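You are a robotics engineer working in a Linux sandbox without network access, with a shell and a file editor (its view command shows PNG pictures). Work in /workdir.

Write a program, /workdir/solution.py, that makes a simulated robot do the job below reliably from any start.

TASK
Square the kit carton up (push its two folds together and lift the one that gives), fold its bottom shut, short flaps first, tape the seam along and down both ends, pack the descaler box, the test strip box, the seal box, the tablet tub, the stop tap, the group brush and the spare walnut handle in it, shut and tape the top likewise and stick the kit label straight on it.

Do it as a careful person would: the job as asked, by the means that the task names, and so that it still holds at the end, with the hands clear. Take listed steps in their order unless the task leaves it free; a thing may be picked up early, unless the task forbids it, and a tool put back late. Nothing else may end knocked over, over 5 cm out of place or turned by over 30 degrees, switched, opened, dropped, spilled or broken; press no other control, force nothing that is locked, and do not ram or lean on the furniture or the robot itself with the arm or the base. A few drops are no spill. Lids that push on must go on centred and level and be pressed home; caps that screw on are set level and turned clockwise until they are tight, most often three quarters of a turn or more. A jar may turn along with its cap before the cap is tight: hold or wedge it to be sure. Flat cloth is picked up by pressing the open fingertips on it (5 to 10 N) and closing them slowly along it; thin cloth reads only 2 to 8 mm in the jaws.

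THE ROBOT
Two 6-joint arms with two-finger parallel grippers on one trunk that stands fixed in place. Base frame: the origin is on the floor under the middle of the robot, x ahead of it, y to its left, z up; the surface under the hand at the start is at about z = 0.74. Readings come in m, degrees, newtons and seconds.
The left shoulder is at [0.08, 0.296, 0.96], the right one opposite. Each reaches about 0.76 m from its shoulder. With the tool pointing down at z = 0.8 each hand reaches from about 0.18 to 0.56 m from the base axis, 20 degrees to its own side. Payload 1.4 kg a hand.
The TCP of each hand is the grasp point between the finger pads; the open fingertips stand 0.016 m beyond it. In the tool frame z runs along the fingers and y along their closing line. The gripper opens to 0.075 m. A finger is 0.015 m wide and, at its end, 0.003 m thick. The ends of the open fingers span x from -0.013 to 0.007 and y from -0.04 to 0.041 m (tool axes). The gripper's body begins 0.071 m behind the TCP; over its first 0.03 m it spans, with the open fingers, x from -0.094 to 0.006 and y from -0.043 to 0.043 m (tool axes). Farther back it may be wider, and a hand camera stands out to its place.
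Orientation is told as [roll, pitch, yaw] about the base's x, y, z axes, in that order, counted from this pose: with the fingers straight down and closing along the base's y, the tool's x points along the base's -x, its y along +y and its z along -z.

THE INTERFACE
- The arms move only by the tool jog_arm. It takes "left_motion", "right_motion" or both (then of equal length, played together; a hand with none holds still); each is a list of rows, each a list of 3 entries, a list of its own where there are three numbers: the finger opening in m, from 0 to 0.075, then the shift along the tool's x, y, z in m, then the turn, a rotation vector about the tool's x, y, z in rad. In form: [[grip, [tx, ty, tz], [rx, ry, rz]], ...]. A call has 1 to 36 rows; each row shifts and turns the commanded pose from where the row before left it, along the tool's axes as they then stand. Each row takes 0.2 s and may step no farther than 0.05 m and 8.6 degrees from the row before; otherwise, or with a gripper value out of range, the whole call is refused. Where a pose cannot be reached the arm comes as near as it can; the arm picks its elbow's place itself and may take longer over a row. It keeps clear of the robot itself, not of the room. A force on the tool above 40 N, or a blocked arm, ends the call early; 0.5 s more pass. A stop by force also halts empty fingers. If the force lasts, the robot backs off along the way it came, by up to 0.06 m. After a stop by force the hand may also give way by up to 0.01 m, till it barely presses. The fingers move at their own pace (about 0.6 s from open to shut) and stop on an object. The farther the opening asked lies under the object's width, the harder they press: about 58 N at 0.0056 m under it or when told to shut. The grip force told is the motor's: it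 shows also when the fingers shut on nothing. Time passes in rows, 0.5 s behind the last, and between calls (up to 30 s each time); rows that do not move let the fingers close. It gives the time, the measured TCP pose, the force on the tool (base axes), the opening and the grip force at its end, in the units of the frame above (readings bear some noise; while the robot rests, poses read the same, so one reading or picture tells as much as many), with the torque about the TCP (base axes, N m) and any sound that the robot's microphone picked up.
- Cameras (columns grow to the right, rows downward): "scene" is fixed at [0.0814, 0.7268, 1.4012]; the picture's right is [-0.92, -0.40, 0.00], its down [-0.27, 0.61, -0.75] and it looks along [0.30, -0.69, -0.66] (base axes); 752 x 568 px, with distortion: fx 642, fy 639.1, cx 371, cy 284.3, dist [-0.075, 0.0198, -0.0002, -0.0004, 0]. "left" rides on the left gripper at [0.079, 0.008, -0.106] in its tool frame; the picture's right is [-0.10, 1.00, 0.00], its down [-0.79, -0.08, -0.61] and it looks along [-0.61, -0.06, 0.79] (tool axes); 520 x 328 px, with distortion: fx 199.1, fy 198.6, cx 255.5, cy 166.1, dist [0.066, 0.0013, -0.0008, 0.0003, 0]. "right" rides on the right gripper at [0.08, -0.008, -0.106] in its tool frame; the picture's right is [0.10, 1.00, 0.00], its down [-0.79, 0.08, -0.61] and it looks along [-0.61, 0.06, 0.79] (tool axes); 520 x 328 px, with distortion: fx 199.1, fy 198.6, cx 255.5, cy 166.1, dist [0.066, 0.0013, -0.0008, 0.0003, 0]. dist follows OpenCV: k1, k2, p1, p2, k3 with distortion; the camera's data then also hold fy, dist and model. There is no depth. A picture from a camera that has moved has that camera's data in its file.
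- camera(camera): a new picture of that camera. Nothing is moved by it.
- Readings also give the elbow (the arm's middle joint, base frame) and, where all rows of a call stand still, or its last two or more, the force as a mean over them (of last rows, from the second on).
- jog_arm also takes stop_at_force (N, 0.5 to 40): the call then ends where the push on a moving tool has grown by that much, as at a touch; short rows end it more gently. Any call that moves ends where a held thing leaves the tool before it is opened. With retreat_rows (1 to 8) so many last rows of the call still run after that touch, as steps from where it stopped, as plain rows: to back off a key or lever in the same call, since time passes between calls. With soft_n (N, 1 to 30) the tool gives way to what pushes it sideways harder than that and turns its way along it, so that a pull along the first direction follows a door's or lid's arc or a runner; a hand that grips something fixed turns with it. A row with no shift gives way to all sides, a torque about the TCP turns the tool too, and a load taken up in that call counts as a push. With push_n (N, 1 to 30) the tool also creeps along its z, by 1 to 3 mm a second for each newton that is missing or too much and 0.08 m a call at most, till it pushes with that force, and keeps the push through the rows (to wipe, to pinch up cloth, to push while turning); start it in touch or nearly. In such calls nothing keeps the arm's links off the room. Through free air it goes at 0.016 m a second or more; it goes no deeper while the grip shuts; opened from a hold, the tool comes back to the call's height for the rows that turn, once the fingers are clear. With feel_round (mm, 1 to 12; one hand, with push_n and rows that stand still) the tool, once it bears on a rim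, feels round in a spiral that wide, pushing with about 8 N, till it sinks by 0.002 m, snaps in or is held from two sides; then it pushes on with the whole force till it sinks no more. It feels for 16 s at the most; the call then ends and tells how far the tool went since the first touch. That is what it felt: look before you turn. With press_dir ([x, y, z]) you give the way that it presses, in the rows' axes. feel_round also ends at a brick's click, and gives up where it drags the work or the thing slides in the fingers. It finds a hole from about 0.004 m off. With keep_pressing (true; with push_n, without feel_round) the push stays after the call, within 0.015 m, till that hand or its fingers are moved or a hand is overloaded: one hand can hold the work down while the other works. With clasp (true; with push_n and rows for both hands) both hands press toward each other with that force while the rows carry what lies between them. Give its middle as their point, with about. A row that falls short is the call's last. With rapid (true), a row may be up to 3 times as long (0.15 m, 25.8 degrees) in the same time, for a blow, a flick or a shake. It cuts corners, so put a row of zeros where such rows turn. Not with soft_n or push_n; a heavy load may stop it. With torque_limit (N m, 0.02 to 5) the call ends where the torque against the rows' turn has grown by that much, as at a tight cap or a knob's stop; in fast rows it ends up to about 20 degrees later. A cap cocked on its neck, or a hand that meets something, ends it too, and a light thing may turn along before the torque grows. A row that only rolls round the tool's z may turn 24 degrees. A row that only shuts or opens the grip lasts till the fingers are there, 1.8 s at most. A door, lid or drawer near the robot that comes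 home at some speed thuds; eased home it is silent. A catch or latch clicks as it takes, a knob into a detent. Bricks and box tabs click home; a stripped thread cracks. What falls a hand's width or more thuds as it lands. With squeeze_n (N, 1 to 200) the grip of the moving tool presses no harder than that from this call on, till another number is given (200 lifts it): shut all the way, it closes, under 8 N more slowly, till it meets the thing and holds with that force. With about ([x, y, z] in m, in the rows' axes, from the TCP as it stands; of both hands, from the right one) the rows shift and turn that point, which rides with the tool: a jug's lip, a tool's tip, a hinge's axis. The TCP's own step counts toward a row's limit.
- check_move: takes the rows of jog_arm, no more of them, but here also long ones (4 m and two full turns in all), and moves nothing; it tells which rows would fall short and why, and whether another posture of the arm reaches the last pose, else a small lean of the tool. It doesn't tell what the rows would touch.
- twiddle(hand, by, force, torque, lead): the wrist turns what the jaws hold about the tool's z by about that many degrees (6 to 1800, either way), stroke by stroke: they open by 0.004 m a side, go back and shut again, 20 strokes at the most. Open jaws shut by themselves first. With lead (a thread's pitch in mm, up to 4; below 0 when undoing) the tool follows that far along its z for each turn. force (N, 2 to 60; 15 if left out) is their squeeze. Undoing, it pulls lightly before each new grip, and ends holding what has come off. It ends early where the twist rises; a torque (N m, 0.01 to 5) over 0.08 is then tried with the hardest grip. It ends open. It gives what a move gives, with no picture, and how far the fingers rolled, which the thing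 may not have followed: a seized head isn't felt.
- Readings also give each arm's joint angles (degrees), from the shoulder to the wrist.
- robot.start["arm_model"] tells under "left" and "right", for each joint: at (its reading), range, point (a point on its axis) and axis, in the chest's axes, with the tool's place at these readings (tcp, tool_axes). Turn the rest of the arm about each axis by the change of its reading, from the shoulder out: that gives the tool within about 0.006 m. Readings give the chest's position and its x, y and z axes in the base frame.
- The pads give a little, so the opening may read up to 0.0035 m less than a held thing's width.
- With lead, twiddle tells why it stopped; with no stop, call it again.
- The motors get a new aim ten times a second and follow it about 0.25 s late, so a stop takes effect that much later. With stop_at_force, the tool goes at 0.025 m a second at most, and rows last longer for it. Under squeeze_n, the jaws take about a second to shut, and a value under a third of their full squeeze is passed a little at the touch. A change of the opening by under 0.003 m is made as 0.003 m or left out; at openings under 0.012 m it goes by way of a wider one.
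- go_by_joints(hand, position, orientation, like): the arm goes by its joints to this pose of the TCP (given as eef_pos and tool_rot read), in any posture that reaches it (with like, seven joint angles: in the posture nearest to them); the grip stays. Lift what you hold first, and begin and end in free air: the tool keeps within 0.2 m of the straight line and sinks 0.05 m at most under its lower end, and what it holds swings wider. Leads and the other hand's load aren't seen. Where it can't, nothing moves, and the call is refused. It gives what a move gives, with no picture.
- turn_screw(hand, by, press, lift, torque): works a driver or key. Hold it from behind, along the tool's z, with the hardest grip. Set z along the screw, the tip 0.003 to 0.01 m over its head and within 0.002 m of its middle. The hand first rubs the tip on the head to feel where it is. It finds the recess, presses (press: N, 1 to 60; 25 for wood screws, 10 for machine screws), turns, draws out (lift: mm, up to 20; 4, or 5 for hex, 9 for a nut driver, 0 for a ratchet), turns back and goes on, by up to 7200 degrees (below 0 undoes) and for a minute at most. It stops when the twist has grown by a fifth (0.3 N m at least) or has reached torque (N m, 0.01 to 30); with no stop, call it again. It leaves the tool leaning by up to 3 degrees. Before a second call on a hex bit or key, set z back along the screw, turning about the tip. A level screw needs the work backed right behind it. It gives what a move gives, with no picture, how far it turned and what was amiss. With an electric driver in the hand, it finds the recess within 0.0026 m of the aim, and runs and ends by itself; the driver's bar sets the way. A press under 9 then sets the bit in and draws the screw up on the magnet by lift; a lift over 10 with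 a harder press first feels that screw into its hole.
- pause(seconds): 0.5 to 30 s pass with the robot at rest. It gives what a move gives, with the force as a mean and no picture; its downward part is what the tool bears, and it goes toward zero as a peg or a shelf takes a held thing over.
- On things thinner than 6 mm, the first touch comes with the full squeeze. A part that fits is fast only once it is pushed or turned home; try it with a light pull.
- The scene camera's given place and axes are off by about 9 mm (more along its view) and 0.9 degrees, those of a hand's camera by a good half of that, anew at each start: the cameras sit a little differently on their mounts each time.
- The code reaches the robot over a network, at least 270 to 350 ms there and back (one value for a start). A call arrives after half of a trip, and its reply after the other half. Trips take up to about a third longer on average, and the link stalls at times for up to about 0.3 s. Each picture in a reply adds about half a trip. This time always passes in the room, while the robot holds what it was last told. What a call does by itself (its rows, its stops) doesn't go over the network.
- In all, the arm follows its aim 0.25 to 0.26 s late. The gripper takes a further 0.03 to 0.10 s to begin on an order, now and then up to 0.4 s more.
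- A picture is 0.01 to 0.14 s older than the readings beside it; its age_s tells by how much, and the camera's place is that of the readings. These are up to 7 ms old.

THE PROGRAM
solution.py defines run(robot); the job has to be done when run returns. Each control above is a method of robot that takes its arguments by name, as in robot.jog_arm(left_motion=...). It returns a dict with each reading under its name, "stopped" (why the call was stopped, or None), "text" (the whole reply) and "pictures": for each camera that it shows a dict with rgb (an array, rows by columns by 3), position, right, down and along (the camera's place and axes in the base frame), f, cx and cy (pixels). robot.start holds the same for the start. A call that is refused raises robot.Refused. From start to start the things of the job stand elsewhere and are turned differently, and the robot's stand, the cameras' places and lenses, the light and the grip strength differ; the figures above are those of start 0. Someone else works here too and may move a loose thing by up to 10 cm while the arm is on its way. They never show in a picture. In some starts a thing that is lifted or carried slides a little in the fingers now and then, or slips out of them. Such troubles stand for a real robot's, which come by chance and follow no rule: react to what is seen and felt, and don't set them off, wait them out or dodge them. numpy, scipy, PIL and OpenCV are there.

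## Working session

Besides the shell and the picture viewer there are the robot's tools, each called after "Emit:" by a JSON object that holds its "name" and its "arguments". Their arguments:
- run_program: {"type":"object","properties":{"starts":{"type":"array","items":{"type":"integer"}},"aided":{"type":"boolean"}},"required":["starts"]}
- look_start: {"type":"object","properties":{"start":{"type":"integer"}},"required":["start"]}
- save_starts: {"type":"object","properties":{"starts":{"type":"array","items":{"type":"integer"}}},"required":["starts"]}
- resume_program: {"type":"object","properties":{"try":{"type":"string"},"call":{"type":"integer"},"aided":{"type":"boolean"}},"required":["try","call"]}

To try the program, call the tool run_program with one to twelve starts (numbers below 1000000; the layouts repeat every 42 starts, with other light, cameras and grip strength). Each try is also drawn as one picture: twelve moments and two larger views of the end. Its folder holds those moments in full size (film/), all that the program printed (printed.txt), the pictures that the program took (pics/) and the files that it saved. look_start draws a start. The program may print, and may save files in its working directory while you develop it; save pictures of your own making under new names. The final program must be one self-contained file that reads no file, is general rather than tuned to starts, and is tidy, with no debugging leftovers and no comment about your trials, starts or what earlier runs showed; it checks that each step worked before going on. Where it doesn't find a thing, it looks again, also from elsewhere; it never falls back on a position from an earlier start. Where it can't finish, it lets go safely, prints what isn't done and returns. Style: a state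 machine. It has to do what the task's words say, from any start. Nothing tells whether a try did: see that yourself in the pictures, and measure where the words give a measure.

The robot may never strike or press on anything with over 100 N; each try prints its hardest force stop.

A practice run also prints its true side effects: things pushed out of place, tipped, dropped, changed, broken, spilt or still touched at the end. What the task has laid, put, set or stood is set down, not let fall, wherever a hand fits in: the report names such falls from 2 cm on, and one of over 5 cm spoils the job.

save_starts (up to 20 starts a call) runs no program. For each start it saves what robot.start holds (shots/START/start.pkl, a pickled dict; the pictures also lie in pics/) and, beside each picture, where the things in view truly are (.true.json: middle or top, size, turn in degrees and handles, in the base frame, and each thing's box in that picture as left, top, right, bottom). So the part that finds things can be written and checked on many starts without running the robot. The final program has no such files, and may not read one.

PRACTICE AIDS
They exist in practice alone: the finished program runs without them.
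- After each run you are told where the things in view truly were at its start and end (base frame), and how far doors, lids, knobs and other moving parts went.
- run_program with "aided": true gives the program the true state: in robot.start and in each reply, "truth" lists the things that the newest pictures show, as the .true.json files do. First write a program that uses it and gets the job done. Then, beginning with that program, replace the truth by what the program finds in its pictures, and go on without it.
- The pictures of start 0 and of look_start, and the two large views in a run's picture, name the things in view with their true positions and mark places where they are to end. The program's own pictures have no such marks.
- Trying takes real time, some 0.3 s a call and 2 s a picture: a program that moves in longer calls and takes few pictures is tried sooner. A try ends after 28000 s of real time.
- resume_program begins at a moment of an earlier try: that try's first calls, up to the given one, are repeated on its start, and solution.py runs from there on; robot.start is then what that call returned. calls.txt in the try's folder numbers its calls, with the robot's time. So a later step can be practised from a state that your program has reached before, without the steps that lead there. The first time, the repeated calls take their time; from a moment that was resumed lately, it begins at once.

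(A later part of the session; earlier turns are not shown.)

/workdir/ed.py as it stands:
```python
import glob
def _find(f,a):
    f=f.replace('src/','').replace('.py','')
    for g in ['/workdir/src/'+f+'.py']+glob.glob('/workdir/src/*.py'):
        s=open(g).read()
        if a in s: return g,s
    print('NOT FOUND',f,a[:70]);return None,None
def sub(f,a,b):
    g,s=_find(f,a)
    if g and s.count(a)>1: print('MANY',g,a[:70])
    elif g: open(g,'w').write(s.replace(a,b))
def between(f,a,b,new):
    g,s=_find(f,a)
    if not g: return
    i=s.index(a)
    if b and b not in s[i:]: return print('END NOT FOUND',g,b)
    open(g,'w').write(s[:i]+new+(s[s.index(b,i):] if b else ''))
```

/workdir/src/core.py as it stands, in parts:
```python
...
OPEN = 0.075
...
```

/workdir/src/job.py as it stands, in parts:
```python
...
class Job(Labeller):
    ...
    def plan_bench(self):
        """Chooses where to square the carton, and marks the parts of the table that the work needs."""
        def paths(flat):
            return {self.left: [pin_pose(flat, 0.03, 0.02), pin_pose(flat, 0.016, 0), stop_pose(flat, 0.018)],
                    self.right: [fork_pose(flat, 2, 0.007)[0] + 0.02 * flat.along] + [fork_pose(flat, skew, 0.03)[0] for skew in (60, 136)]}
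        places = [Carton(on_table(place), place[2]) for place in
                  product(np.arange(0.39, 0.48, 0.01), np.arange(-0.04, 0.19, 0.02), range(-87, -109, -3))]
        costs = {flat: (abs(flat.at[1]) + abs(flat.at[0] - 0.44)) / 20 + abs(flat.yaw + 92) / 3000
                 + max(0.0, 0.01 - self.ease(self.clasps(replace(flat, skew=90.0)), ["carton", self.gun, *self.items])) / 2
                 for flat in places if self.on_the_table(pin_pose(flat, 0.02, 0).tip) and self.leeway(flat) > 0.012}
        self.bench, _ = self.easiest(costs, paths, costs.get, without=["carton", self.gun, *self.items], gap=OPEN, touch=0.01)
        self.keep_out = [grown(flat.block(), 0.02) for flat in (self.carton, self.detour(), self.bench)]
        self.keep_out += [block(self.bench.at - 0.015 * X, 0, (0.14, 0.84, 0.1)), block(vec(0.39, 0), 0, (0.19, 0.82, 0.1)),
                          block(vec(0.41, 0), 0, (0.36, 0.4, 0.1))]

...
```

```bash
cd /workdir && cat src/things.py
```

```text
# ---------------------------------------------------------------- finding things in pictures

# Tones of the materials as log red/green, log blue/green and log green, less those of the table.
TONES = {"table": [(0, 0, 0), (-0.02, -0.01, -0.6), (0.1, 0.03, 0.1)],
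         "green": [(-0.3, -0.26, -0.3), (-0.5, -0.36, -0.9), (-0.15, -0.17, -0.2)],
         "blue": [(-0.1, 0.62, -0.5), (-0.12, 0.48, -0.9)],
         "yellow": [(0.5, -0.95, 0), (0.5, -0.85, -0.7)],
         "orange": [(0.95, -0.53, -0.4), (0.97, -0.55, -1.1)],
         "cardboard": [(0.56, -0.22, -0.3), (0.54, -0.25, -1.1)],
         "brass": [(0.48, -0.52, -0.5), (0.25, -0.55, -0.7)],
         "tape": [(0.73, -0.5, -0.45)],
         "red": [(1.3, 0.02, -0.8)],
         "walnut": [(0.88, -0.16, -1.0)],
         "black": [(0.3, 0.1, -1.2), (0.25, 0.05, -2.0)],
         "white": [(0.35, 0.12, 0.35), (0.34, 0.05, 0.05)],
         "grey": [(0.33, 0.05, -0.45)]}
MATERIALS = list(TONES) + ["hidden"]
TONE_WEIGHTS = np.float32([1, 1, 0.3])


def tones(picture):
    logs = np.log(cv2.GaussianBlur(picture.rgb.astype(np.float32), (0, 0), 0.7) + 8)
    return np.dstack([logs[..., 0] - logs[..., 1], logs[..., 2] - logs[..., 1], logs[..., 1]])


def grid(xs, ys, height=0.0):
    return np.stack(np.broadcast_arrays(xs[:, None], ys[None], TABLE + height), -1)


def table_tone(pictures):
    """The table's tone in the pictures of one camera."""
    points = grid(np.arange(0.3, 0.62, 0.01), np.arange(-0.5, 0.5, 0.01))
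    seen = np.vstack([picture.sample(tones(picture), points)[picture.sample(1 - picture.hidden, points) > 0]
                      for picture in pictures])
    green = seen[(seen[:, 0] - 0.5 * seen[:, 1] < -0.05) & (seen[:, 1] < 0.1) & (seen[:, 2] > 3.8)]
    return np.median(green, 0) if len(green) > 50 else vec(-0.34, -0.15, 5.05)


def classify(picture, table):
    """Gives each pixel the number of its material."""
    picture.hide_stand()
    own = (tones(picture) - np.float32(table)) * TONE_WEIGHTS
    known = np.float32(sum(TONES.values(), [])) * TONE_WEIGHTS
    numbers = np.repeat(np.arange(len(TONES)), [len(some) for some in TONES.values()])
    picture.labels = np.uint8(numbers[(own @ known.T - (known ** 2).sum(1) / 2).argmax(-1)])
    picture.labels[picture.hidden > 0] = MATERIALS.index("hidden")


def showing(picture, *materials):
    return np.isin(picture.labels, [MATERIALS.index(name) for name in materials])


def evidence(picture, materials, others=-0.3):
    """How much each pixel speaks for a thing of these materials. Print on it and its blurred rim count as its own,
    and so does what shows through the carton's opening."""
    own = cv2.morphologyEx(np.uint8(showing(picture, *materials)), cv2.MORPH_CLOSE, np.ones((5, 5), np.uint8))
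    if "cardboard" in materials:
        _, patches, sizes, _ = cv2.connectedComponentsWithStats(1 - (own | picture.hidden))
        own |= (patches > 0) & (sizes[patches, cv2.CC_STAT_AREA] < 0.02 * own.size) & ~showing(picture, "table", "white")
    rim = (cv2.dilate(own, np.ones((3, 3), np.uint8)) > 0) & (others > -0.5)
    worth = np.select([picture.hidden > 0, own > 0, showing(picture, "table"), rim], [0, 1, -1, 1], others)
    return cv2.GaussianBlur(np.float32(worth), (0, 0), 1.0)


def slab(x0, x1, half, z0, z1):
    return np.array([[x, y, z] for x in (x0, x1) for y in (-half, half) for z in (z0, z1)])


def disc(x, y, radius, z0, z1):
    return np.array([vec(x, y, z) + radius * heading(a) for a in range(0, 360, 20) for z in (z0, z1)])


class Window:
    """The part of a picture round some convex parts, enlarged, with what each pixel is worth."""

    def __init__(self, picture, parts, worth):
        self.picture = picture
        pixels, depths = picture.project(np.vstack(parts))
        margin = 0.03 * picture.focus[0] / max(depths.min(), 0.05)
        self.corner = np.maximum(pixels.min(0) - margin, 0)
        extent = np.maximum(np.minimum(pixels.max(0) + margin, picture.rgb.shape[1::-1]) - self.corner, 1)
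        self.zoom = np.clip(300 / extent.max(), 1, 4)
        cut = lambda image: cv2.warpAffine(image, self.zoom * np.c_[np.eye(2), -self.corner], (extent * self.zoom).astype(int))
        self.shown = cut(np.float32(picture.hidden == 0)) * (depths.min() > 0.03)
        self.seen = float(np.vdot(self.cover(parts), self.shown))
        whole = cv2.contourArea(cv2.convexHull(np.float32(pixels))) * self.zoom ** 2
        self.share = min(1.0, self.seen / max(min(whole, sum(map(cv2.contourArea, self.outlines(parts))) / 256), 1))
        self.worth = cut(worth(picture)) if self.seen > 100 else None

    def outlines(self, parts):
        return [cv2.convexHull(np.clip((self.picture.project(part)[0] - self.corner) * self.zoom * 16, -1e5, 1e5).astype(np.int32))
                for part in parts]

    def cover(self, parts):
        mask = np.zeros(self.shown.shape, np.float32)
        for outline in self.outlines(parts):
            cv2.fillConvexPoly(mask, outline, 1, cv2.LINE_8, 4)
        return mask


@dataclass
class Fit:
    """Fitted values, how many pixels speak for them, their share of the outline, and how many whole views there are."""
    values: np.ndarray
    support: float = 0.0
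    agreement: float = 0.0
    views: float = 0.0


def fit_outline(parts_of, values, steps, pictures, materials, others=-0.3):
    """Changes the values, in ever smaller steps, till the outline of parts_of(values) lies on the materials."""
    values, steps = vec(*values), vec(*steps)
    windows = [Window(picture, parts_of(values), lambda picture: evidence(picture, materials, others)) for picture in pictures]
    windows = sorted((window for window in windows if window.worth is not None),
                     key=lambda window: -window.seen * window.share / window.zoom ** 2)[:6]
    if not windows:
        return Fit(values)

    def score(values):
        parts = parts_of(values)
        return sum(float(np.vdot(window.cover(parts), window.worth)) / window.zoom ** 2 for window in windows)

    best = score(values)
    for size in (1, 0.5, 0.25, 0.12):
        for _ in range(8):
            before = best
            for step in np.diag(steps * size)[steps > 0]:
                for sign in (1, -1):
                    other = score(values + sign * step)
                    if other > best:
                        best, values = other, values + sign * step
                        break
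            if best == before:
                break
    seen = [float(np.vdot(window.cover(parts_of(values)), window.shown)) for window in windows]
    area = sum(max(now, window.seen) / window.zoom ** 2 for now, window in zip(seen, windows))
    return Fit(values, best, best / area, sum(window.share for window in windows))


@dataclass(eq=False)
class Thing:
    """A rigid thing, known by the outline of its convex parts in their materials. Its axes stand on the table.
    It is gripped across its y, at `hold` (x and the fingertips' height), where it is `width` wide."""
    name: str
    materials: list
    parts: list
    size: tuple
    others: float = -0.3
    least: float = 0.33
    yaws: range = range(0, 360, 15)
    offset: np.ndarray = 0.0
    leaning: float = 0.0
    hold: tuple = (0.0, 0.005)
    width: float = 0.0
    squeeze: float = 10.0
    weight: float = 0.4
    balls: np.ndarray = None
    at: np.ndarray = None
    yaw: float = 0.0
    misses: int = 0

    def fills(self, gap):
        return 0.55 * self.width < gap < self.width + 0.008

    def placed(self, values):
        return [on_table(values) + part @ turn(Z, values[2]).T for part in self.parts]

    def block(self):
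        middle, axes, half = block(self.at + turn(Z, self.yaw) @ (self.offset + np.zeros(3)), self.yaw, self.size)
        return middle, axes @ turn(X, -self.leaning), half

    def guesses(self, pictures, near, within, allowed):
        """The likeliest places and turns: where the parts' tops show their materials, with something else round them."""
        cell = 0.004 if self.size[0] < 0.2 else 0.008
        half = int(np.abs(np.vstack(self.parts)[:, :2]).max() * 1.42 / cell) + 5
        xs, ys = (np.arange(-within - half * cell, within + half * cell, cell) + middle for middle in near[:2])
        images = [evidence(picture, self.materials, -1.0) for picture in pictures]
        maps = []
        for part in self.parts:
            points = grid(xs, ys, np.median(part[:, 2]) if self.size[2] < 0.1 else 0.0)
            views = np.array([picture.sample(image, points) * (unit(picture.place - points)[..., 2] > 0.5)
                              for picture, image in zip(pictures, images)])
            maps.append(np.float32(views.sum(0) / (np.abs(views).sum(0) + 0.3)))
        found, barred = [], ~allowed(grid(xs[half:-half], ys[half:-half]))
        for yaw in self.yaws:
            feet = np.zeros((len(self.parts), 2 * half + 1, 2 * half + 1), np.uint8)
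            for foot, part in zip(feet, self.parts):
                outline = ((part @ turn(Z, yaw).T)[:, 1::-1] / cell + half) * 16
                cv2.fillConvexPoly(foot, cv2.convexHull(outline.astype(np.int32)), 1, cv2.LINE_8, 4)
            ring = cv2.dilate(feet.max(0), np.ones((9, 9), np.uint8)) - cv2.dilate(feet.max(0), np.ones((3, 3), np.uint8))
            match = sum(cv2.matchTemplate(seen, np.float32(foot / feet.sum() - ring / ring.sum() / len(maps)), cv2.TM_CCORR)
                        for seen, foot in zip(maps, feet))
            match[barred] = -9
            i, j = np.unravel_index(match.argmax(), match.shape)
            found.append((match[i, j], xs[i + half], ys[j + half], yaw))
        found.sort(reverse=True)
        return [found[0][1:]] + [guess[1:] for guess in found if abs(wrap(guess[3] - found[0][3])) > 60][:1]

    def fit(self, pictures, guess):
        steps = (0.004, 0.004, min(6.0, 0.5 / self.size[0]) * (len(self.yaws) > 1))
        return fit_outline(self.placed, guess, steps, pictures, self.materials, self.others)

    def find(self, pictures, near, within, allowed):
        """Looks for the thing round a place; tells whether it was seen."""
        fits = [self.fit(pictures, guess) for guess in self.guesses(pictures, near, within, allowed)]
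        fit = max(fits, key=lambda fit: fit.agreement * min(fit.views, 1))
        if fit.agreement * min(fit.views / 0.6, 1) < self.least or fit.views < 0.4 or not allowed(on_table(fit.values)):
            return False
        self.at, self.yaw = on_table(fit.values), wrap(fit.values[2])
        return True

    def confirm(self, pictures):
        """Whether close pictures show the thing about where it is known to be; if so, the place is made exact."""
        fit = self.fit(pictures, vec(*self.at[:2], self.yaw))
        at, yaw = on_table(fit.values), fit.values[2]
        if fit.agreement < 0.45 or fit.views < 0.2 or norm(at - self.at) > 0.012 or abs(yaw - self.yaw) > 12:
            return False
        self.at, self.yaw = at, yaw
        return True


def box_thing(name, material, length, width, height):
    return Thing(name, [material], [slab(-length / 2, length / 2, width / 2, 0, height)], (length, width, height),
                 others=-0.1, yaws=range(0, 180, 15), hold=(0.0, height - 0.018), width=width, squeeze=8.0)


def kit_items():
    return [box_thing("descaler box", "green", 0.095, 0.048, 0.034),
            box_thing("test strip box", "orange", 0.075, 0.034, 0.022),
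            box_thing("seal box", "yellow", 0.06, 0.05, 0.026),
            Thing("tablet tub", ["blue"], [disc(0, 0, 0.026, 0.03, 0.039)], (0.052, 0.052, 0.039),
                  others=-0.6, yaws=range(1), hold=(0.0, 0.018), width=0.052),
            Thing("stop tap", ["brass", "red"], [slab(-0.026, 0.026, 0.0105, 0, 0.021), slab(-0.019, 0.019, 0.005, 0.03, 0.036)],
                  (0.052, 0.024, 0.036), others=0.0, yaws=range(0, 180, 15), width=0.022, squeeze=20.0, weight=1.0),
            Thing("group brush", ["black"], [slab(-0.0635, 0.04, 0.006, 0.001, 0.012), slab(0.04, 0.0635, 0.009, 0, 0.026)],
                  (0.127, 0.022, 0.03), others=0.6, hold=(0.01, 0.003), width=0.013, squeeze=20.0),
            Thing("spare walnut handle", ["walnut"], [slab(-0.0575, 0.01, 0.013, 0.002, 0.026), slab(0.01, 0.042, 0.009, 0.005, 0.023),
                                                      slab(0.042, 0.0575, 0.004, 0.01, 0.018)],
                  (0.115, 0.032, 0.028), others=0.6, hold=(-0.008, 0.005), width=0.03, squeeze=20.0)]


def tools():
    facing = range(-135, -44, 9)
    leaflet = np.vstack([slab(-0.21, 0.21, 0.096, 0, 0), slab(-0.21, 0.21, 0, 0.265, 0.265) + 0.07 * Y])
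    gun_balls = np.array([[x, 0, 0.029, 0.018] for x in (-0.05, -0.02, 0.01, 0.04)]
                         + [[x, y, 0.029, 0.032] for x, y in ((0.075, 0.005), (0.19, -0.018), (0.228, -0.024))]
                         + [[0.135 + 0.03 * cos(a), 0.027 + 0.03 * sin(a), 0.029, 0.032] for a in range(0, 360, 60)])
    return [Thing("tape gun", ["blue"], [slab(-0.06, 0.06, 0.011, 0.014, 0.044), disc(0.135, 0.027, 0.037, 0.05, 0.055)],
                  (0.307, 0.125, 0.058), others=-0.6, offset=vec(0.094, 0.018, 0),
                  hold=(0.04, 0.008), width=0.022, squeeze=200.0, weight=4.0, balls=gun_balls),
            Thing("label", ["white"], [slab(-0.038, 0.038, 0.057, 0.075, 0.075)], (0.12, 0.148, 0.075),
                  others=-0.8, least=0.55, yaws=facing, offset=0.012 * Y),
            Thing("leaflet", ["white", "grey"], [leaflet], (0.42, 0.17, 0.36), others=0.0, yaws=facing, leaning=25.0)]


def table_edges(pictures):
    """The table's near right and far left corner."""
    xs, ys = np.arange(0.05, 0.9, 0.005), np.arange(-0.5, 0.9, 0.005)
    seen = sum(picture.sample(np.float32(showing(picture, "table")), grid(xs, ys)) for picture in pictures) > 1.5
    near, left = xs[np.argmax(seen.sum(1) > 30)], ys[::-1][np.argmax(seen.sum(0)[::-1] > 25)]
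    return vec(near, left - 1.29), vec(near + 0.68, left)


# ---------------------------------------------------------------- the carton

LENGTH, WIDTH, FLAP, BOARD = 0.24, 0.17, 0.086, 0.004
LONG_HINGE, SHORT_HINGE = 0.051, 0.047      # from the walls' middle
CARTON = ["cardboard", "tape"]


@dataclass(frozen=True, eq=False)
class Carton:
    """The carton's pose and shape. Its long walls run along `yaw`, to the right, and meet the short ones at
    `skew` degrees. Lying, `at` is under the lowest wall's middle; standing, under the tube's middle.
    `folds` tells how far the near, right, far and left flap are folded at the end that is up, or lying, that
    faces the robot. `shut` tells whether the other end is closed."""
    at: np.ndarray
    yaw: float
    skew: float = 2.0
    standing: bool = False
    folds: tuple = (0.0, 0.0, 0.0, 0.0)
    shut: bool = False

    @property
    def along(self):
        return heading(self.yaw)

    @property
    def across(self):
        return heading(self.yaw + 90)

    @property
    def middle(self):
        if self.standing:
            return self.at + (LONG_HINGE + (BOARD / 2 if self.shut else FLAP)) * Z
        return self.at + BOARD * Z + WIDTH / 2 * (cos(self.skew) * self.along + sin(self.skew) * Z)

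    @property
    def top(self):
        return self.middle + (LONG_HINGE + BOARD / 2) * Z

    @property
    def values(self):
        return vec(*self.at[:2], self.yaw, self.skew, *self.folds[::2])

    def changed(self, values):
        return replace(self, at=on_table(values), yaw=values[2], skew=float(np.clip(values[3], 1, 135)),
                       folds=(min(values[4], 90.0), self.folds[1], min(values[5], 90.0), self.folds[3]))

    def moved(self, x, y, yaw):
        return replace(self, at=on_table((x, y)), yaw=yaw)

    def towards(self, other, share):
        return self.changed(self.values + share * (other.values - self.values))

    def way_to(self, *goals):
        """This carton on its way to these places in turn, in small steps."""
        way = [self]
        for goal in goals:
            count = int(max(norm(goal.at - way[-1].at) / 0.012, abs(goal.yaw - way[-1].yaw) / 4)) + 1
            way += [way[-1].towards(goal, share) for share in np.arange(1, count + 1) / count]
        return way

    def panels(self):
        """Walls and flaps, each as its middle, its axes and half its extent."""
        u, middle = self.along, self.middle
        axis, normal = (Z, self.across) if self.standing else (-self.across, Z)
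        e = cos(self.skew) * u + sin(self.skew) * normal
        panels = []
        for way, length, offset, hinge, fold in zip((u, e, -u, -e), (LENGTH, WIDTH) * 2,
                                                    (-WIDTH * e, LENGTH * u, WIDTH * e, -LENGTH * u),
                                                    (LONG_HINGE, SHORT_HINGE) * 2, self.folds):
            inward = np.cross(axis, way)
            wall = middle + offset / 2 - BOARD / 2 * inward
            panels.append((wall, np.column_stack([way, axis, inward]), vec(length / 2, hinge, BOARD / 2)))
            for end, angle in ((axis, fold), (-axis, 90.0 * self.shut)):
                flap = cos(angle) * end + sin(angle) * inward
                panels.append((wall + hinge * end + FLAP / 2 * flap, np.column_stack([way, flap, np.cross(way, flap)]),
                               vec(length / 2 - 0.002, FLAP / 2, BOARD / 2)))
        return panels

    def parts(self):
        return [middle + CORNERS * half @ axes.T for middle, axes, half in self.panels()]

    def block(self):
        local = (np.vstack(self.parts()) - self.at) @ turn(Z, self.yaw)
        low, high = local.min(0), local.max(0)
        return block(self.at + turn(Z, self.yaw) @ (low + high) / 2, self.yaw, (*(high - low)[:2], high[2]))

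    def fitted(self, pictures):
        """The carton like this one that suits the pictures best, and its fit."""
        tube, springing = self.folds[1] == 0 and not self.shut, self.folds[1] == 90 and self.folds[0] < 90
        steps = (0.008, 0.008, 3.0, 6.0 * tube, 10.0 * springing, 10.0 * springing)
        carton = self
        for _ in range(4):
            fit = fit_outline(lambda values: self.changed(values).parts(), carton.values, steps, pictures, CARTON, others=-0.6)
            before, carton = carton, self.changed(fit.values)
            if norm(carton.at - before.at) < 0.005:
                break
        return carton, fit

    def sought(self, pictures):
        """This carton at the place and turn, not far from its own, where the pictures show most of it."""
        images = [evidence(picture, CARTON, -0.6) for picture in pictures]
        middles = grid(*(np.arange(-0.24, 0.25, 0.02) + middle for middle in self.at[:2])).reshape(-1, 3)
        points = np.vstack([middle + 0.8 * CORNERS[::2] * half @ axes.T for middle, axes, half in self.panels()]) - self.at
        turns = range(-40, 41, 8)
        worth = np.array([sum(picture.sample(image, middles[:, None] + points @ turn(Z, by).T).sum(1)
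                              for picture, image in zip(pictures, images)) for by in turns])
        i, j = np.unravel_index(worth.argmax(), worth.shape)
        return self.moved(*middles[j, :2], self.yaw + turns[i])


def flat_carton(pictures, allowed):
    """Searches the table for the flat carton."""
    sheet = Thing("carton", ["cardboard"], [slab(-0.12, 0.29, 0.135, 0, 0.01)], (0.41, 0.27, 0.01), yaws=range(-135, -44, 6))
    x, y, yaw = sheet.guesses(pictures, vec(0.4, 0), 0.25, allowed)[0]
    return Carton(on_table((x, y)), yaw).fitted(pictures)
```

```bash
cd /workdir && cat src/dev.py src/devtail.py exp/g5.py exp/g6.py mk.sh d.sh; cat dry.py | head -120
```

```text
import builtins, sys, pickle, os, traceback, time
_log = open("log.txt", "w", buffering=1)
def print(*a, **k):
    builtins.print(*a, **k, file=_log)
np.set_printoptions(suppress=True,linewidth=200,precision=4)
def start_no(): return int(os.path.basename(os.getcwd()).split('start')[-1].split('_')[0])
TRUTH={};FRESH=set();NCALL=[0]
def show(rig,tag="",*hands):
    s=f"{NCALL[0]} {rig.reply['time_s']:.0f}s {tag}"
    for h in hands:
        P=h.pose;s+=f" | {h.name[0]} {P.p.round(3)} off{((P.p-h.aim.p)*1000).round(0).astype(int)} {angle_between(P.R,h.aim.R):.0f}d g{h.gap*1000:.0f}"
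    print(s,rig.heard.strip(),parts());rig.heard=""
def theta():
    w=[TRUTH[n]['now'] if 'back' not in n else 180-TRUTH[n]['now'] for n in FRESH if n.endswith(' wall')]
    return w[0] if w else None
def parts():
    T=TRUTH;s=""
    if 'kit carton' in FRESH: t=T['kit carton'];s+=f"y{t['yaw']:.0f} t{t['tilt']:.0f} "
    if theta() is not None: s+=f"th={theta():.0f} "
    for n in sorted(FRESH):
        if 'flap' in n and abs(T[n]['now'])>=2: s+="".join(w[0] for w in n.split()[2:4])+f"={T[n]['now']:.0f} "
    return s
_rec=open("rec.pkl","wb");_take=Rig.take
def _dtake(self,reply):
    NCALL[0]+=1
    if 'truth' in reply: FRESH.clear();FRESH.update(t['name'] for t in reply['truth']);TRUTH.update({t['name']:t for t in reply['truth']})
    if 'out of reach' in reply['text']: print('!!',[l[:150] for l in reply['text'].split('\n') if 'out of reach' in l])
    r=_take(self,reply)
    pickle.dump(dict(n=NCALL[0],state={h.name:(h.pose.p,h.pose.R,h.aim.p,h.aim.R,h.torque) for h in self.hands.values()},**{k:v for k,v in reply.items() if k not in('pictures','text')}),_rec);_rec.flush()
    return r
Rig.take=_dtake
_play=Rig.play
def _dplay(self,paths,**o):
    for h,P in paths.items():
        k=[h.arm.reach(p) for p in P];i=int(np.argmin(k))
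        if k[i]<-4: print('!! reach',NCALL[0],h.name,i,len(P),round(k[i],1),P[i].p.round(3),None if k[i]==-50 else h.arm.inverse(P[i]).round())
    return _play(self,paths,**o)
Rig.play=_dplay
def dump_pictures(pics,name):
    pickle.dump([dict(p.__dict__) for p in pics],open(name,'wb'))
import types as _t
_M=sys.modules['sol']=_t.ModuleType('sol')
for _n,_c in list(globals().items()):
    if isinstance(_c,type) and _c.__module__==__name__: _c.__module__='sol';setattr(_M,_n,_c)
TN={'tape gun':'blue tape gun','label':'kit label'}
def thing_err(t):
    g=TRUTH.get(TN.get(t.name,t.name))
    if not g or t.at is None: return '?'
    e=(t.at-vec(*(g.get('handles') or [g['centre']])[0]))[:2]*1000
    return f"{e[0]:.0f},{e[1]:.0f},{wrap(t.yaw-g['yaw'],180)*(len(t.yaws)>1):.0f}"+(f" TILT{g['tilt']}" if g['tilt']>8 else '')
def carton_err(c):
    W=np.array([p[0] for p in c.panels()[::3]]);E=[]
    for n in ('kit carton','kit carton left wall','kit carton right wall','kit carton back wall'):
        if n in FRESH: d=W-TRUTH[n]['centre'];E.append(d[norm(d).argmin()]*1000)
    return f"{I(c.at[:2])} y{c.yaw:.0f} s{c.skew:.0f} f{c.folds[0]:.0f}/{c.folds[2]:.0f} err {np.mean(E,0).round().astype(int)} max {norm(E).max():.0f}" if E else f'{c.values} ?'
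def _wrap(cls,name,after):
    f=getattr(cls,name)
    def g(self,*a,**k):
        r=f(self,*a,**k);after(self,r,*a,**k);return r
    g.__name__=name;setattr(cls,name,g)
_fitted=Carton.fitted;LASTFIT=[[],0]
def _dfit(self,pictures):
    r=_fitted(self,pictures);LASTFIT[0]=pictures;r[0].__dict__['q']=r[1].agreement;return r
Carton.fitted=_dfit
_see=Watcher.see_carton
def _dsee(self):
    ex=[self.carton,*self.or_else];D=lambda c:{k:v for k,v in c.__dict__.items() if k!='q'}
    try: return _see(self)
    finally:
        print(f"{NCALL[0]} SEE q{self.carton.__dict__.get('q',0):.2f} n{len(LASTFIT[0])}",carton_err(self.carton),parts())
        pickle.dump(dict(pics=[dict(p.__dict__) for p in LASTFIT[0]],expected=[D(c) for c in ex],got=D(self.carton),truth={n:TRUTH[n] for n in FRESH}),open(f'see_{NCALL[0]}.pkl','wb'))
Watcher.see_carton=_dsee
FITS=[Fit(0)]
_wrap(Thing,'fit',lambda s,r,*a:FITS.append(r))
def lastq():
    f=max(FITS,key=lambda f:f.agreement*min(f.views,1));FITS[:]=[Fit(0)];return f'q{f.agreement:.2f} v{f.views:.1f}'
def _spot(self,r,t,pics,*a):
    q=lastq()
    if len(pics)<=10 or not r:
        print(f"{NCALL[0]} spot {t.name[-10:]} {r} {q} {thing_err(t)}")
        if len(pics)<=10: pickle.dump(dict(pics=[dict(p.__dict__) for p in pics],name=t.name,truth={n:TRUTH[n] for n in FRESH}),open(f'spot_{NCALL[0]}.pkl','wb'))
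_wrap(Watcher,'spot',_spot)
_wrap(Carrier,'take_up',lambda s,r,h,t,g:print(f"{NCALL[0]} took {r} {h.name[0]} z{g.pose.R[:,2].round(1)} tw{g.twist:.0f} gap{h.gap*1000:.0f}"))
_sd=Carrier.set_down
def _dsd(self,h,*a):
    t=h.holds[0];_sd(self,h,*a);print(f"{NCALL[0]} set {t.at[:2].round(2)} {thing_err(t)}",self.heard.strip());self.heard=''
Carrier.set_down=_dsd
for _n in 'slide break_open push_square roll steer fold_short crease_short bend_long press_long'.split():
    _wrap(Folder,_n,lambda s,r,*a,_n=_n,**k:show(s,_n))
def snapshot(job,state):
    d={k:v for k,v in job.__dict__.items() if k not in('robot','reply','step')}
    pickle.dump((d,state,NCALL[0],dict(TRUTH)),open(f'state_{NCALL[0]}_{state}.pkl','wb'))
def drive(robot,stop=None,resume=None,first=None,limit=150,troubles=7):
    job=Job(robot);state=job.survey
    if resume:
        if isinstance(resume,dict): resume=resume[start_no()]
        import glob
        d,name,NCALL[0],T=pickle.load(open(sorted(glob.glob('/workdir/runs/%s_start%d/state_%d_*.pkl'%(resume[0],start_no(),resume[1])),key=os.path.getmtime)[-1],'rb'));TRUTH.update(T)
        for new,old in zip([job.gun,job.label,job.leaflet]+job.items,[d['gun'],d['label'],d['leaflet']]+d['items']):
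            old.__dict__.update({k:v for k,v in new.__dict__.items() if k not in('at','yaw')})
        d.pop('troubles',0);d.pop('fit',0);d.pop('tape_votes',0)
        if 'or_else' not in d: d.pop('to_do')
        job.__dict__.update(d);state=getattr(job,first or (resume[2] if len(resume)>2 else name))
        for h in job.hands.values(): h.__dict__.setdefault('unsure',False)
    count=[0,0]
    def step(state):
        print(f"== {NCALL[0]} {job.reply['time_s']:.0f}s {state.__name__}");snapshot(job,state.__name__)
        count[0]+=1;count[1]+=state.__name__=='recover'
        if state.__name__==stop or count[0]>limit or count[1]>troubles: return None
        def traced():
            try: return state()
            except (Trouble,robot.Refused): raise
            except Exception: print(traceback.format_exc()[-700:]);raise
        traced.__name__=state.__name__
        was=job.interrupted;nxt=Job.step(job,traced)
        if state==job.recover: job.interrupted=was
        if state.__name__=='survey' and job.bench: print('edges',job.edges,'bench',job.bench.values[:3],carton_err(job.carton),[thing_err(t) for t in job.standing_about()])
        return nxt
    job.step=step
    if not job.work(state): print('GIVE UP');job.work(job.give_up)
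    print('to do',job.to_do)
    return job
_wrap(Folder,'pin_down',lambda s,r,o,h:print(f'{NCALL[0]} pin {o:.3f} h{r*1000:.1f} off',((s.left.pose.p-s.left.aim.p)*1000).round().astype(int)))


def true_roller(rig):
    g=TRUTH.get('blue tape gun')
    if 'blue tape gun' not in FRESH or not g.get('handles'): return None
    G=rig.right.pose.R@rig.right.holds[1].pose.R.T;hp=vec(*g['handles'][0]);a=unit(G@vec(0.0937,0.0177,0));b=unit(vec(*g['centre'])-hp)
    return hp+Rot.from_rotvec(np.cross(a,b)).as_matrix()@G@(ROLLER*[1,1,0])
I=lambda v:' '.join(f'{x*1000:.0f}' for x in v)
_slog=open('stroke.txt','w',buffering=1)
def _stroke(s,r,along,up,pitch,push=0,down=0,pressing=None):
    print=lambda *a:builtins.print(*a,file=_slog)
    t=true_roller(s.rig);t='' if t is None else 'true '+I(seam_axes(s.carton)@(t-s.carton.top))
    w=TRUTH.get('kit carton') if 'kit carton' in FRESH else None
    c=I(seam_axes(s.carton)@(vec(*w['centre'])-s.carton.panels()[0][0])) if w and norm(vec(*w['centre'])-s.carton.panels()[0][0])<.08 else I(seam_axes(s.carton)@(vec(*w['centre'])-s.carton.panels()[6][0])) if w else ''
    print(NCALL[0],f"[{I((along,up))}] a{pitch:.0f} H{push:.0f} V{down:.0f} at {I(r)} {t} g{s.rig.right.gap*1000:.0f} C {c}",s.rig.reply.get('heard') or '')
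_wrap(Stroke,'to',_stroke)
def look_ends(job):
    if "DRY" in globals(): return
    c=job.carton
    for h in job.hands.values():
        if h.holds: continue
        P=[view_of(c.top-h.arm.side*0.1*c.along-0.02*Z,d,c.yaw+(0 if h.name=='left' else 180)+a,e,dip=26) for d in(.2,.16) for a in(0,-20,20,-40,40) for e in(40,50,30,60)]
        p,_=job.easiest(range(len(P)),lambda k:{h:[P[k]]},lambda k:k/2000,gap=OPEN);job.swing(h,P[p].opened(OPEN));job.pause(.5)
        cv2.imwrite(f'end_{NCALL[0]}_{h.name}.png',job.picture(h).rgb[::-1,::-1,::-1]);job.park(h)

def _confirm(t,r,p):
    print(f"{NCALL[0]} conf {t.name[-10:]} {r} {lastq()} {thing_err(t)}")
    if not r: pickle.dump(dict(pics=[dict(q.__dict__) for q in p],name=t.name,at=(t.at,t.yaw),truth={n:TRUTH[n] for n in FRESH}),open(f'conf_{NCALL[0]}.pkl','wb'))
_wrap(Thing,'confirm',_confirm)
_li=Packer.lower_in
def _dli(s,way):
    t,g=s.left.holds;_li(s,way);c=s.carton;A=np.array([c.along,c.across,Z]);T=TRUTH.get(t.name)
    print(NCALL[0],'inside',t.name[-10:],(I(A@(vec(*T['centre'])-c.at)),round(wrap(T['yaw']-c.yaw,180)),T['tilt']) if t.name in FRESH else '?',s.heard.strip());s.heard=''
Packer.lower_in=_dli
_lg=Carrier.let_go
def _dlg(s,h,gap):
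    if h.holds and norm(h.pose.p-h.aim.p)>0.006: show(s,'let go',h)
    _lg(s,h,gap)
Carrier.let_go=_dlg
def _label(s,tag):
    g=TRUTH.get('kit label');c=s.carton
    if g: print(NCALL[0],tag,I(np.array([c.along,c.across,Z])@(vec(*g['centre'])-c.top)),g['yaw'],g['foot_top_z'],parts()[:12])
for _n in 'peel_label lay_label wipe_label'.split(): _wrap(Labeller,_n,lambda s,r,*a,_n=_n:_label(s,_n))
_wrap(Labeller,'label_on_top',lambda s,r,p:print(NCALL[0],'label seen',r and (I(np.array([s.carton.along,s.carton.across])@(r[0]-s.carton.top)),round(r[1],1))))
VOTES=[];_ts=tape_shows
def tape_shows(pictures,*a):
    r=_ts(pictures,*a);VOTES.append(r);LASTFIT[0]=pictures;return r
def _th(s,r,p):
    print(NCALL[0],'tape',r,[''.join('.T'[int(v)] for v in V) for V in VOTES[-3:]],parts());P=LASTFIT[0]
    pickle.dump(dict(pics=[dict(p.__dict__) for p in P],expected=[],got=s.carton.__dict__,truth={n:TRUTH[n] for n in FRESH}),open(f'tape_{NCALL[0]}.pkl','wb'))
    cv2.imwrite(f'end_{NCALL[0]}.png',np.hstack([p.rgb[::-1,::-1,::-1] for p in P[-2:]]))
if 'DRY' not in globals(): _wrap(Taper,'tape_holds',_th)

_run=run
def run(robot):
    import traceback
    try: _run(robot)
    except Exception: print(traceback.format_exc()[-900:])
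def run(robot):
    drive(robot)
def run(robot):
    job=drive(robot,resume={0:('081',314),2:('081',289),9:('081',331)},stop='take_gun',troubles=2,limit=10)
#!/bin/bash
# usage: mk.sh exp.py  -> solution.py from the parts plus an experiment
cd /workdir; cat $(cat src/ORDER | sed 's#^#src/#') src/dev.py "$@" src/devtail.py > solution.py && python3 -m py_compile solution.py
#!/bin/bash
# d.sh START [from-state]: short dry-run log
cd /workdir; python3 dry.py $1 v | sed -n "1p;/ ${2:-survey}\$/,\$p" | grep -E "^==|!!|took|Error|File|Trouble|calls" | cut -c1-${W:-130} | awk '/^==/{printf "%s:%s ",$2,$4;next}{print}'; echo
"""dry.py START [v]: runs solution.py against a stub robot that moves as told and sees what it expects"""
import sys,pickle,os,json,numpy as np
from lay import things
s=int(sys.argv[1]);st=pickle.load(open(f'shots/{s}/start.pkl','rb'));T=things(s)
src=open('solution.py').read();os.makedirs(f'tmp/dry_start{s}',exist_ok=True);os.chdir(f'tmp/dry_start{s}')
import types;M=types.ModuleType('solx');sys.modules['solx']=M;S=M.__dict__;exec(src,S);Rot=S['Rot'];DOWN=S['DOWN'];on_table=S['on_table'];vec=S['vec']
class Stub:
    Refused=RuntimeError
    def __init__(s): s.start=s.st=dict(st,stopped=None,truth=list(T.values()));s.n=0;s.rows=0;s.pics=0
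    def jog_arm(s,**k):
        st=s.st=dict(s.st);s.n+=1;s.rows+=max(len(k.get(h+'_motion',[])) for h in S['HANDS'])
        for h in S['HANDS']:
            p=np.array(st[h+'_eef_pos']);R=Rot.from_euler('xyz',st[h+'_tool_rot'],degrees=True).as_matrix()@DOWN
            for g,t,r in k.get(h+'_motion',[]): p=p+R@t;R=R@Rot.from_rotvec(r).as_matrix();st[h+'_finger_gap']=max(g,W[0])
            st[h+'_eef_pos']=p;st[h+'_tool_rot']=Rot.from_matrix(R@DOWN).as_euler('xyz',degrees=True)
        return st
    def pause(s,**k): return s.st
    def camera(s,camera): s.pics+=1;return s.st
W=[0.003]
def find(t,*a):
    t.agreement=1;W[0]=t.width
    if t.at is None:
        g=T.get(S['TN'].get(t.name,t.name));nx=edge()
        if g: t.at,t.yaw=on_table(g.get('handles',[g['centre']])[0]),g['yaw']
        else: t.at,t.yaw={'tape gun':(on_table((nx+.12,min(T['kit carton']['centre'][1]-.43,-.42))),0),'leaflet':(on_table((nx+.6,.06)),-90)}.get(t.name,(on_table((nx+.1,.47)),0))
    return True
edge=lambda:{1:.23,2:.23,6:.28,8:.135,14:.23,16:.145}.get(s,min(T['kit label']['centre'][0]-.41,.28))
def fitted(c,p,**k): S['LASTFIT'][:]=[[],1];W[0]=0.003;return c,S['Fit'](0,1,1,1)
S['Thing'].find=find;S['Thing'].confirm=find;S['Carton'].fitted=fitted
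S['flat_carton']=lambda *a:(S['Carton'](on_table(T['kit carton']['centre']),T['kit carton']['yaw']),S['Fit'](0,1,1,1))
def cal(j): j.edges=(vec(edge(),-.75),vec(edge()+.68,.54));j.park(j.left,j.right);return [types.SimpleNamespace()]*33
S['Watcher'].calibrate=cal;S['Watcher'].picture=lambda j,h=None:(setattr(r,'pics',r.pics+1),types.SimpleNamespace())[1];S['DRY']=True
if os.path.exists('/workdir/dry_more.py'): exec(open('/workdir/dry_more.py').read())
r=Stub();S['run'](r);S['_log'].flush()
L=open('log.txt').read().split('\n');print(s,r.n,'calls',r.rows,'rows',r.pics,'pics');print('\n'.join(l[:200] for l in L if len(sys.argv)>2 or '!!' in l or 'Error' in l or 'File' in l or 'Trouble' in l))
```

```bash
cd /workdir && cat tmp/bn3.py; cat lib.py; cat tmp/ts2.py; cat tmp/tp.py; cat dry_more.py 2>/dev/null
```

```text
exec(open('/workdir/lib.py').read())
W=lambda J:['carton',J.gun,*J.items]
for s in sys.argv[1:]:
    J,T=load_state(f'085_start{s}/state_101_*') if not s.startswith('f') else (fake2(int(s[1:])),0)
    t0=time.time();J.plan_bench();b=J.bench;L,R=J.left,J.right;cl=J.roll_plan(replace(b,skew=90.),0.38)[0][:13:4]
    e=lambda h,P,gap=0:' '.join('%3.0f'%(1000*J.ease({h:[p]},W(J),gap=gap)) for p in P)
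    print(s,b.values[:3],'pin',e(L,(pin_pose(b,.03,.02),pin_pose(b,.016,.001))),'stop',e(L,[stop_pose(b,.018),stop_pose(b,.14,.1,15)]),'fork',e(R,[fork_pose(b,2,.007)[0]+.02*b.along,fork_pose(b,136,.034)[0]],OPEN),'clasp',e(L,[clasp_pose(L,*a) for a in cl]),e(R,[clasp_pose(R,*a) for a in cl]),'gap %.0f'%(1000*J.leeway(b)),'%.1fs'%(time.time()-t0))
import pickle,sys,time,json,glob,os
for _f in open('/workdir/src/ORDER').read().split(): exec(open(f'/workdir/src/{_f}').read())
np.set_printoptions(suppress=True,linewidth=200,precision=3)
def load_pics(f):
    out=[]
    for d in pickle.load(open(f,'rb')):
        p=Picture.__new__(Picture);p.__dict__.update(d);out.append(p)
    return out
def recs(run):
    f=open(run+'/rec.pkl','rb');o=[]
    while 1:
        try:o.append(pickle.load(f))
        except EOFError:return o
def truths(run,upto=10**9):
    T={}
    for r in recs(run):
        if r['n']<=upto: T.update({t['name']:t for t in r.get('truth',[])})
    return T
def save(name,im): cv2.imwrite(f'/workdir/tmp/{name}.png',np.ascontiguousarray(im[...,::-1]).astype(np.uint8))
def old_survey(s):
    run=f'/workdir/runs/069_start{s}';Rr=[r for r in recs(run)];P=[]
    for d in pickle.load(open(run+'/survey.pkl','rb')):
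        shot=dict(rgb=d['rgb'],f=d['focus'][0],fy=d['focus'][1],cx=d['centre'][0],cy=d['centre'][1],dist=d['dist'],position=d['place'],right=d['axes'][:,0],down=d['axes'][:,1],along=d['axes'][:,2])
        H={h:Hand(h,Rr[1]) for h in HANDS};h=None
        if d['name']!='scene':
            h=H[d['name']];R=d['axes']@d['mount'][1].T;h.reading=Pose(d['place']-R@d['mount'][0],R);h.q=d['q']
        p=Picture(shot,h)
        for o in H.values():
            if o is not h:
                if o.name=='left' or h is None or True: m,r=o.balls(o.arm.solve(Pose(vec(0.27,0.42*o.arm.side,0.99),DOWN)));p.hide(m[0],r)
        P.append(p)
    for n in('scene','left','right'):
        t=table_tone([p for p in P if p.name==n])
        for p in P:
            if p.name==n: classify(p,t)
    return P,truths(run,101)
COL=np.array([(120,200,160),(0,100,0),(0,60,255),(255,255,0),(255,120,0),(170,130,80),(150,150,0),(255,170,120),(255,0,0),(110,40,20),(0,0,0),(255,255,255),(160,160,160),(90,0,90)],np.uint8)
class _R: pass
def fake(s,cls=None):
    """a job that knows layout s from truth"""
    sys.path.insert(0,'/workdir');from lay import things
    r=_R();r.start=pickle.load(open(f'/workdir/shots/{s}/start.pkl','rb'));J=(cls or Folder)(r);T=things(s)
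    c=T['kit carton'];J.carton=Carton(on_table(c['centre']),c['yaw'])
    for t,n in [(J.gun,'blue tape gun'),(J.label,'kit label'),(J.leaflet,'leaflet')]+[(t,t.name) for t in J.items]:
        if n in T: t.at=on_table(T[n].get('handles',[T[n]['centre']])[0]);t.yaw=T[n]['yaw']
    nx={1:.23,2:.23,6:.28,8:.135,14:.23,16:.145}.get(s,.2);J.edges=(vec(nx,-.72),vec(nx+.68,.54))
    return J
def fake2(s):
    J=fake(s,Job);c=J.carton
    if J.gun.at is None: J.gun.at=on_table((J.label.at[0]-0.3,min(c.at[1]-0.43,-0.42)));J.gun.yaw=0
    nx=J.edges[0][0] if s in(1,2,6,8,14,16) else min(J.label.at[0]-0.41,0.28);J.edges=(vec(nx,-.75),vec(nx+.68,.54))
    if J.leaflet.at is None: J.leaflet.at=on_table((nx+.6,.06));J.leaflet.yaw=-90
    return J
def draw(J,zones=()):
    im=np.full((270,420,3),255,np.uint8);px=lambda P:np.int32(np.c_[180-P[:,1]*300,280-P[:,0]*300])
    hull=lambda b:cv2.convexHull(px(rim(b)))
    cv2.rectangle(im,*px(np.array(J.edges)).tolist(),(200,240,220),-1)
    cv2.fillPoly(im,[hull(J.carton.block())],(210,170,120))
    for z in zones: cv2.polylines(im,[hull(z)],True,(150,150,150))
    for t,col in zip(J.items+[J.label,J.gun,J.leaflet],[(0,130,0),(255,120,0),(220,220,0),(0,80,255),(255,0,0),(0,0,0),(130,50,30),(180,180,180),(60,120,200),(220,220,220)]):
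        if t.at is not None: cv2.fillPoly(im,[hull(t.block())],col)
    return im
def load_see(f):
    d=pickle.load(open(f,'rb'));P=[]
    for q in d['pics']:
        p=Picture.__new__(Picture);p.__dict__.update(q);P.append(p)
    d['pics']=P
    if 'got' in d: d['got']=Carton(**d['got']);d['expected']=[Carton(**e) for e in d['expected']]
    return d
def overlay(p,parts,col=(255,0,0),im=None,z=2):
    if im is None:
        im=cv2.resize(p.rgb,None,fx=z,fy=z,interpolation=cv2.INTER_CUBIC);h=cv2.resize(p.hidden,None,fx=z,fy=z,interpolation=cv2.INTER_NEAREST);im[h>0]//=2
    for part in parts: cv2.polylines(im,[cv2.convexHull(np.int32(((p.project(part)[0]+.5)*z-.5)*16))],True,col,1,cv2.LINE_AA,4)
    return im
def cerr(c,T):
    W=np.array([p[0] for p in c.panels()[::3]]);E=[]
    for n in ('kit carton','kit carton left wall','kit carton right wall','kit carton back wall'):
        if n in T: d=W-T[n]['centre'];E.append(d[norm(d).argmin()]*1000)
    return np.array(E)
def load_state(f):
    import types
    M=sys.modules['sol']=types.ModuleType('sol');M.__dict__.update(globals());sys.modules['__main__'].Robot=_R
    d,name,n,T=pickle.load(open(glob.glob('/workdir/runs/'+f)[-1],'rb'));J=Job.__new__(Job);J.__dict__.update(d);return J,T
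exec(open('/workdir/lib.py').read())
J,T=load_state(sys.argv[1]);J.robot=None
wall, grasp = SEAM_END + ROLLER_RADIUS, gun_grasp(J.gun)
J.right.held=balls_of(J.gun,grasp)
S=[(-wall-.04,-TAIL,106),(-wall,-TAIL,106),(-wall,.012,104),(-wall+.04,.012,94),(-.04,.012,75),(0.03,.012,53),(.09,.012,34),(wall,.012,32),(wall,-TAIL,32),(wall+.01,-TAIL,56),(wall+.04,-TAIL,62)]
def parts_(c):
    P=[gun_pose(c,grasp,vec(a,0,u),p) for a,u,p in S];L=[seam_hold(c)]*4+[side_hold(c)]*7
    rj=[J.right.arm.reach(p) for p in P];lj=min(J.left.arm.reach(p) for p in (seam_hold(c,.085),seam_hold(c),side_hold(c),side_hold(c,.03)))
    if min(rj)<-20 or lj<-20: return None
    qr=np.array([J.right.arm.inverse(p) for p in P]);ql=np.array([J.left.arm.inverse(p) for p in L])
    br=arm_balls(J.right.arm,qr,hand_balls(0.022));bl=arm_balls(J.left.arm,ql,hand_balls(0.03))
    D=norm(bl[0][:,:10,None]-br[0][:,None,:25])-bl[1][:10,None]-br[1][None,:25]
    bh=arm_balls(J.right.arm,qr,hand_balls(0.022,J.right.held))
    st=clearance(*bh,STAND,None,low=True,sunk=1).min();ob=clearance(*bh,J.obstacles(['carton',J.gun]),None,low=True,sunk=0)
    return min(rj),int(np.argmin(rj)),lj,D.min()*1000,st*1000,ob.min()*1000,int(ob.argmin())
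for yaw in eval(sys.argv[2]):
  print('yaw',yaw)
  for y in (0.04,0.01,-0.02,-0.05):
    s=f'{y:5}'
    for x in (0.41,0.43,0.45,0.47):
        r=parts_(replace(J.carton.moved(x,y,yaw),skew=90.))
        s+=' |'+(' '*30 if r is None else ' r%3.0f@%-2d l%3.0f aa%3.0f s%3.0f o%3.0f@%d'%r)
    print(s)
exec(open('/workdir/lib.py').read())
for f in sys.argv[1:]:
    d=load_see('/workdir/runs/'+f);c=d['got'];u,w=c.along,c.across;print(f)
    for s in (-1,1):
        pts=c.top+s*(SEAM_END+BOARD/2)*u-steps(0.01,0.038,0.007)[:,None]*Z
        patches=pts[:,None]+vec(-0.008,0.008,-0.055,-0.04,0.04,0.055)[:,None]*w
        for k,p in enumerate(d['pics']):
            dot=unit(p.place-pts)@(s*u)
            seen=(p.sample(np.float32(showing(p,"cardboard","tape","orange","walnut","brass","black")),patches)>0.99).all(1)
            if dot.max()<0.1 or not seen.any(): continue
            o=''
            for v in ((1,-1,0),(1,0,-1)):
                W=p.sample(np.float32(tones(p)@v),patches);o+=' '+str(((W[:,:2].mean(1)-np.median(W[:,2:],1))*100).round().astype(int))
            print('  ',s,k,p.name[0],'dot %.2f d%.2f'%(dot.mean(),norm(p.place-pts).mean()),seen*1,o)
S['STIFFNESS']*=1e4
S['Folder'].break_open=lambda j:True
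S['Taper'].tape_holds=lambda j,p:True
S['Labeller'].label_on_top=lambda j,p:(S['label_place'](j.carton),0)
```

```bash
cd /workdir && python3 - <<'E'
from ed import *
sub('job','gap=OPEN, touch=0.01)','gap=OPEN, touch=0.003)')
sub('job','["carton", self.gun, *self.items])) / 2','["carton", self.gun, *self.items])) / 3')
E
python3 tmp/bn3.py 4 5 7 8 10 11 12 13 16 44 45 48 2>&1 | cut -c1-200
```

```text
4 [  0.44   0.   -93.  ] pin  11  11 stop  14  40 fork  22  40 clasp  19  26  30  32  19  40  38  38 gap 57 2.9s
5 [  0.43   0.   -93.  ] pin   4   2 stop  14  40 fork  22  40 clasp  19  35  38  40  19  40  40  40 gap 13 5.0s
7 [  0.44   0.   -93.  ] pin  11  11 stop  14  40 fork  22  40 clasp  19  23  27  29  19  35  34  35 gap 24 5.3s
8 [  0.44   0.12 -87.  ] pin   9   8 stop  14  40 fork   2  40 clasp  19  25  31  32  15   7  19  35 gap 22 2.3s
10 [  0.43   0.   -96.  ] pin   5   5 stop  14  40 fork  22  40 clasp  19  27  32  34  13  40  34  33 gap 15 4.6s
11 [  0.44   0.   -93.  ] pin  11  11 stop  14  40 fork  22  40 clasp  19  28  32  34  19  40  40  40 gap 87 3.4s
12 [  0.42   0.02 -99.  ] pin  -4  -1 stop  14  40 fork  22  40 clasp  19  28  35  37   1  30  33  29 gap 14 3.1s
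13 [  0.44   0.   -93.  ] pin  11  11 stop  14  40 fork  22  40 clasp  19  31  34  36  19  29  28  30 gap 136 3.0s
16 [  0.43   0.14 -87.  ] pin   2  -1 stop  14  40 fork  -3  40 clasp  19  31  36  37  18   9  19  32 gap 27 1.8s
44 [  0.44   0.   -93.  ] pin  11  11 stop  14  40 fork  22  40 clasp  19  24  28  31  19  35  33  33 gap 39 6.0s
45 [  0.44   0.04 -93.  ] pin  11  11 stop  14  40 fork  22  40 clasp  19  31  37  39  19  40  36  33 gap 16 5.3s
48 [  0.44   0.   -93.  ] pin  11  11 stop  14  40 fork  22  40 clasp  19  23  27  30  19  34  32  33 gap 85 3.2s
```

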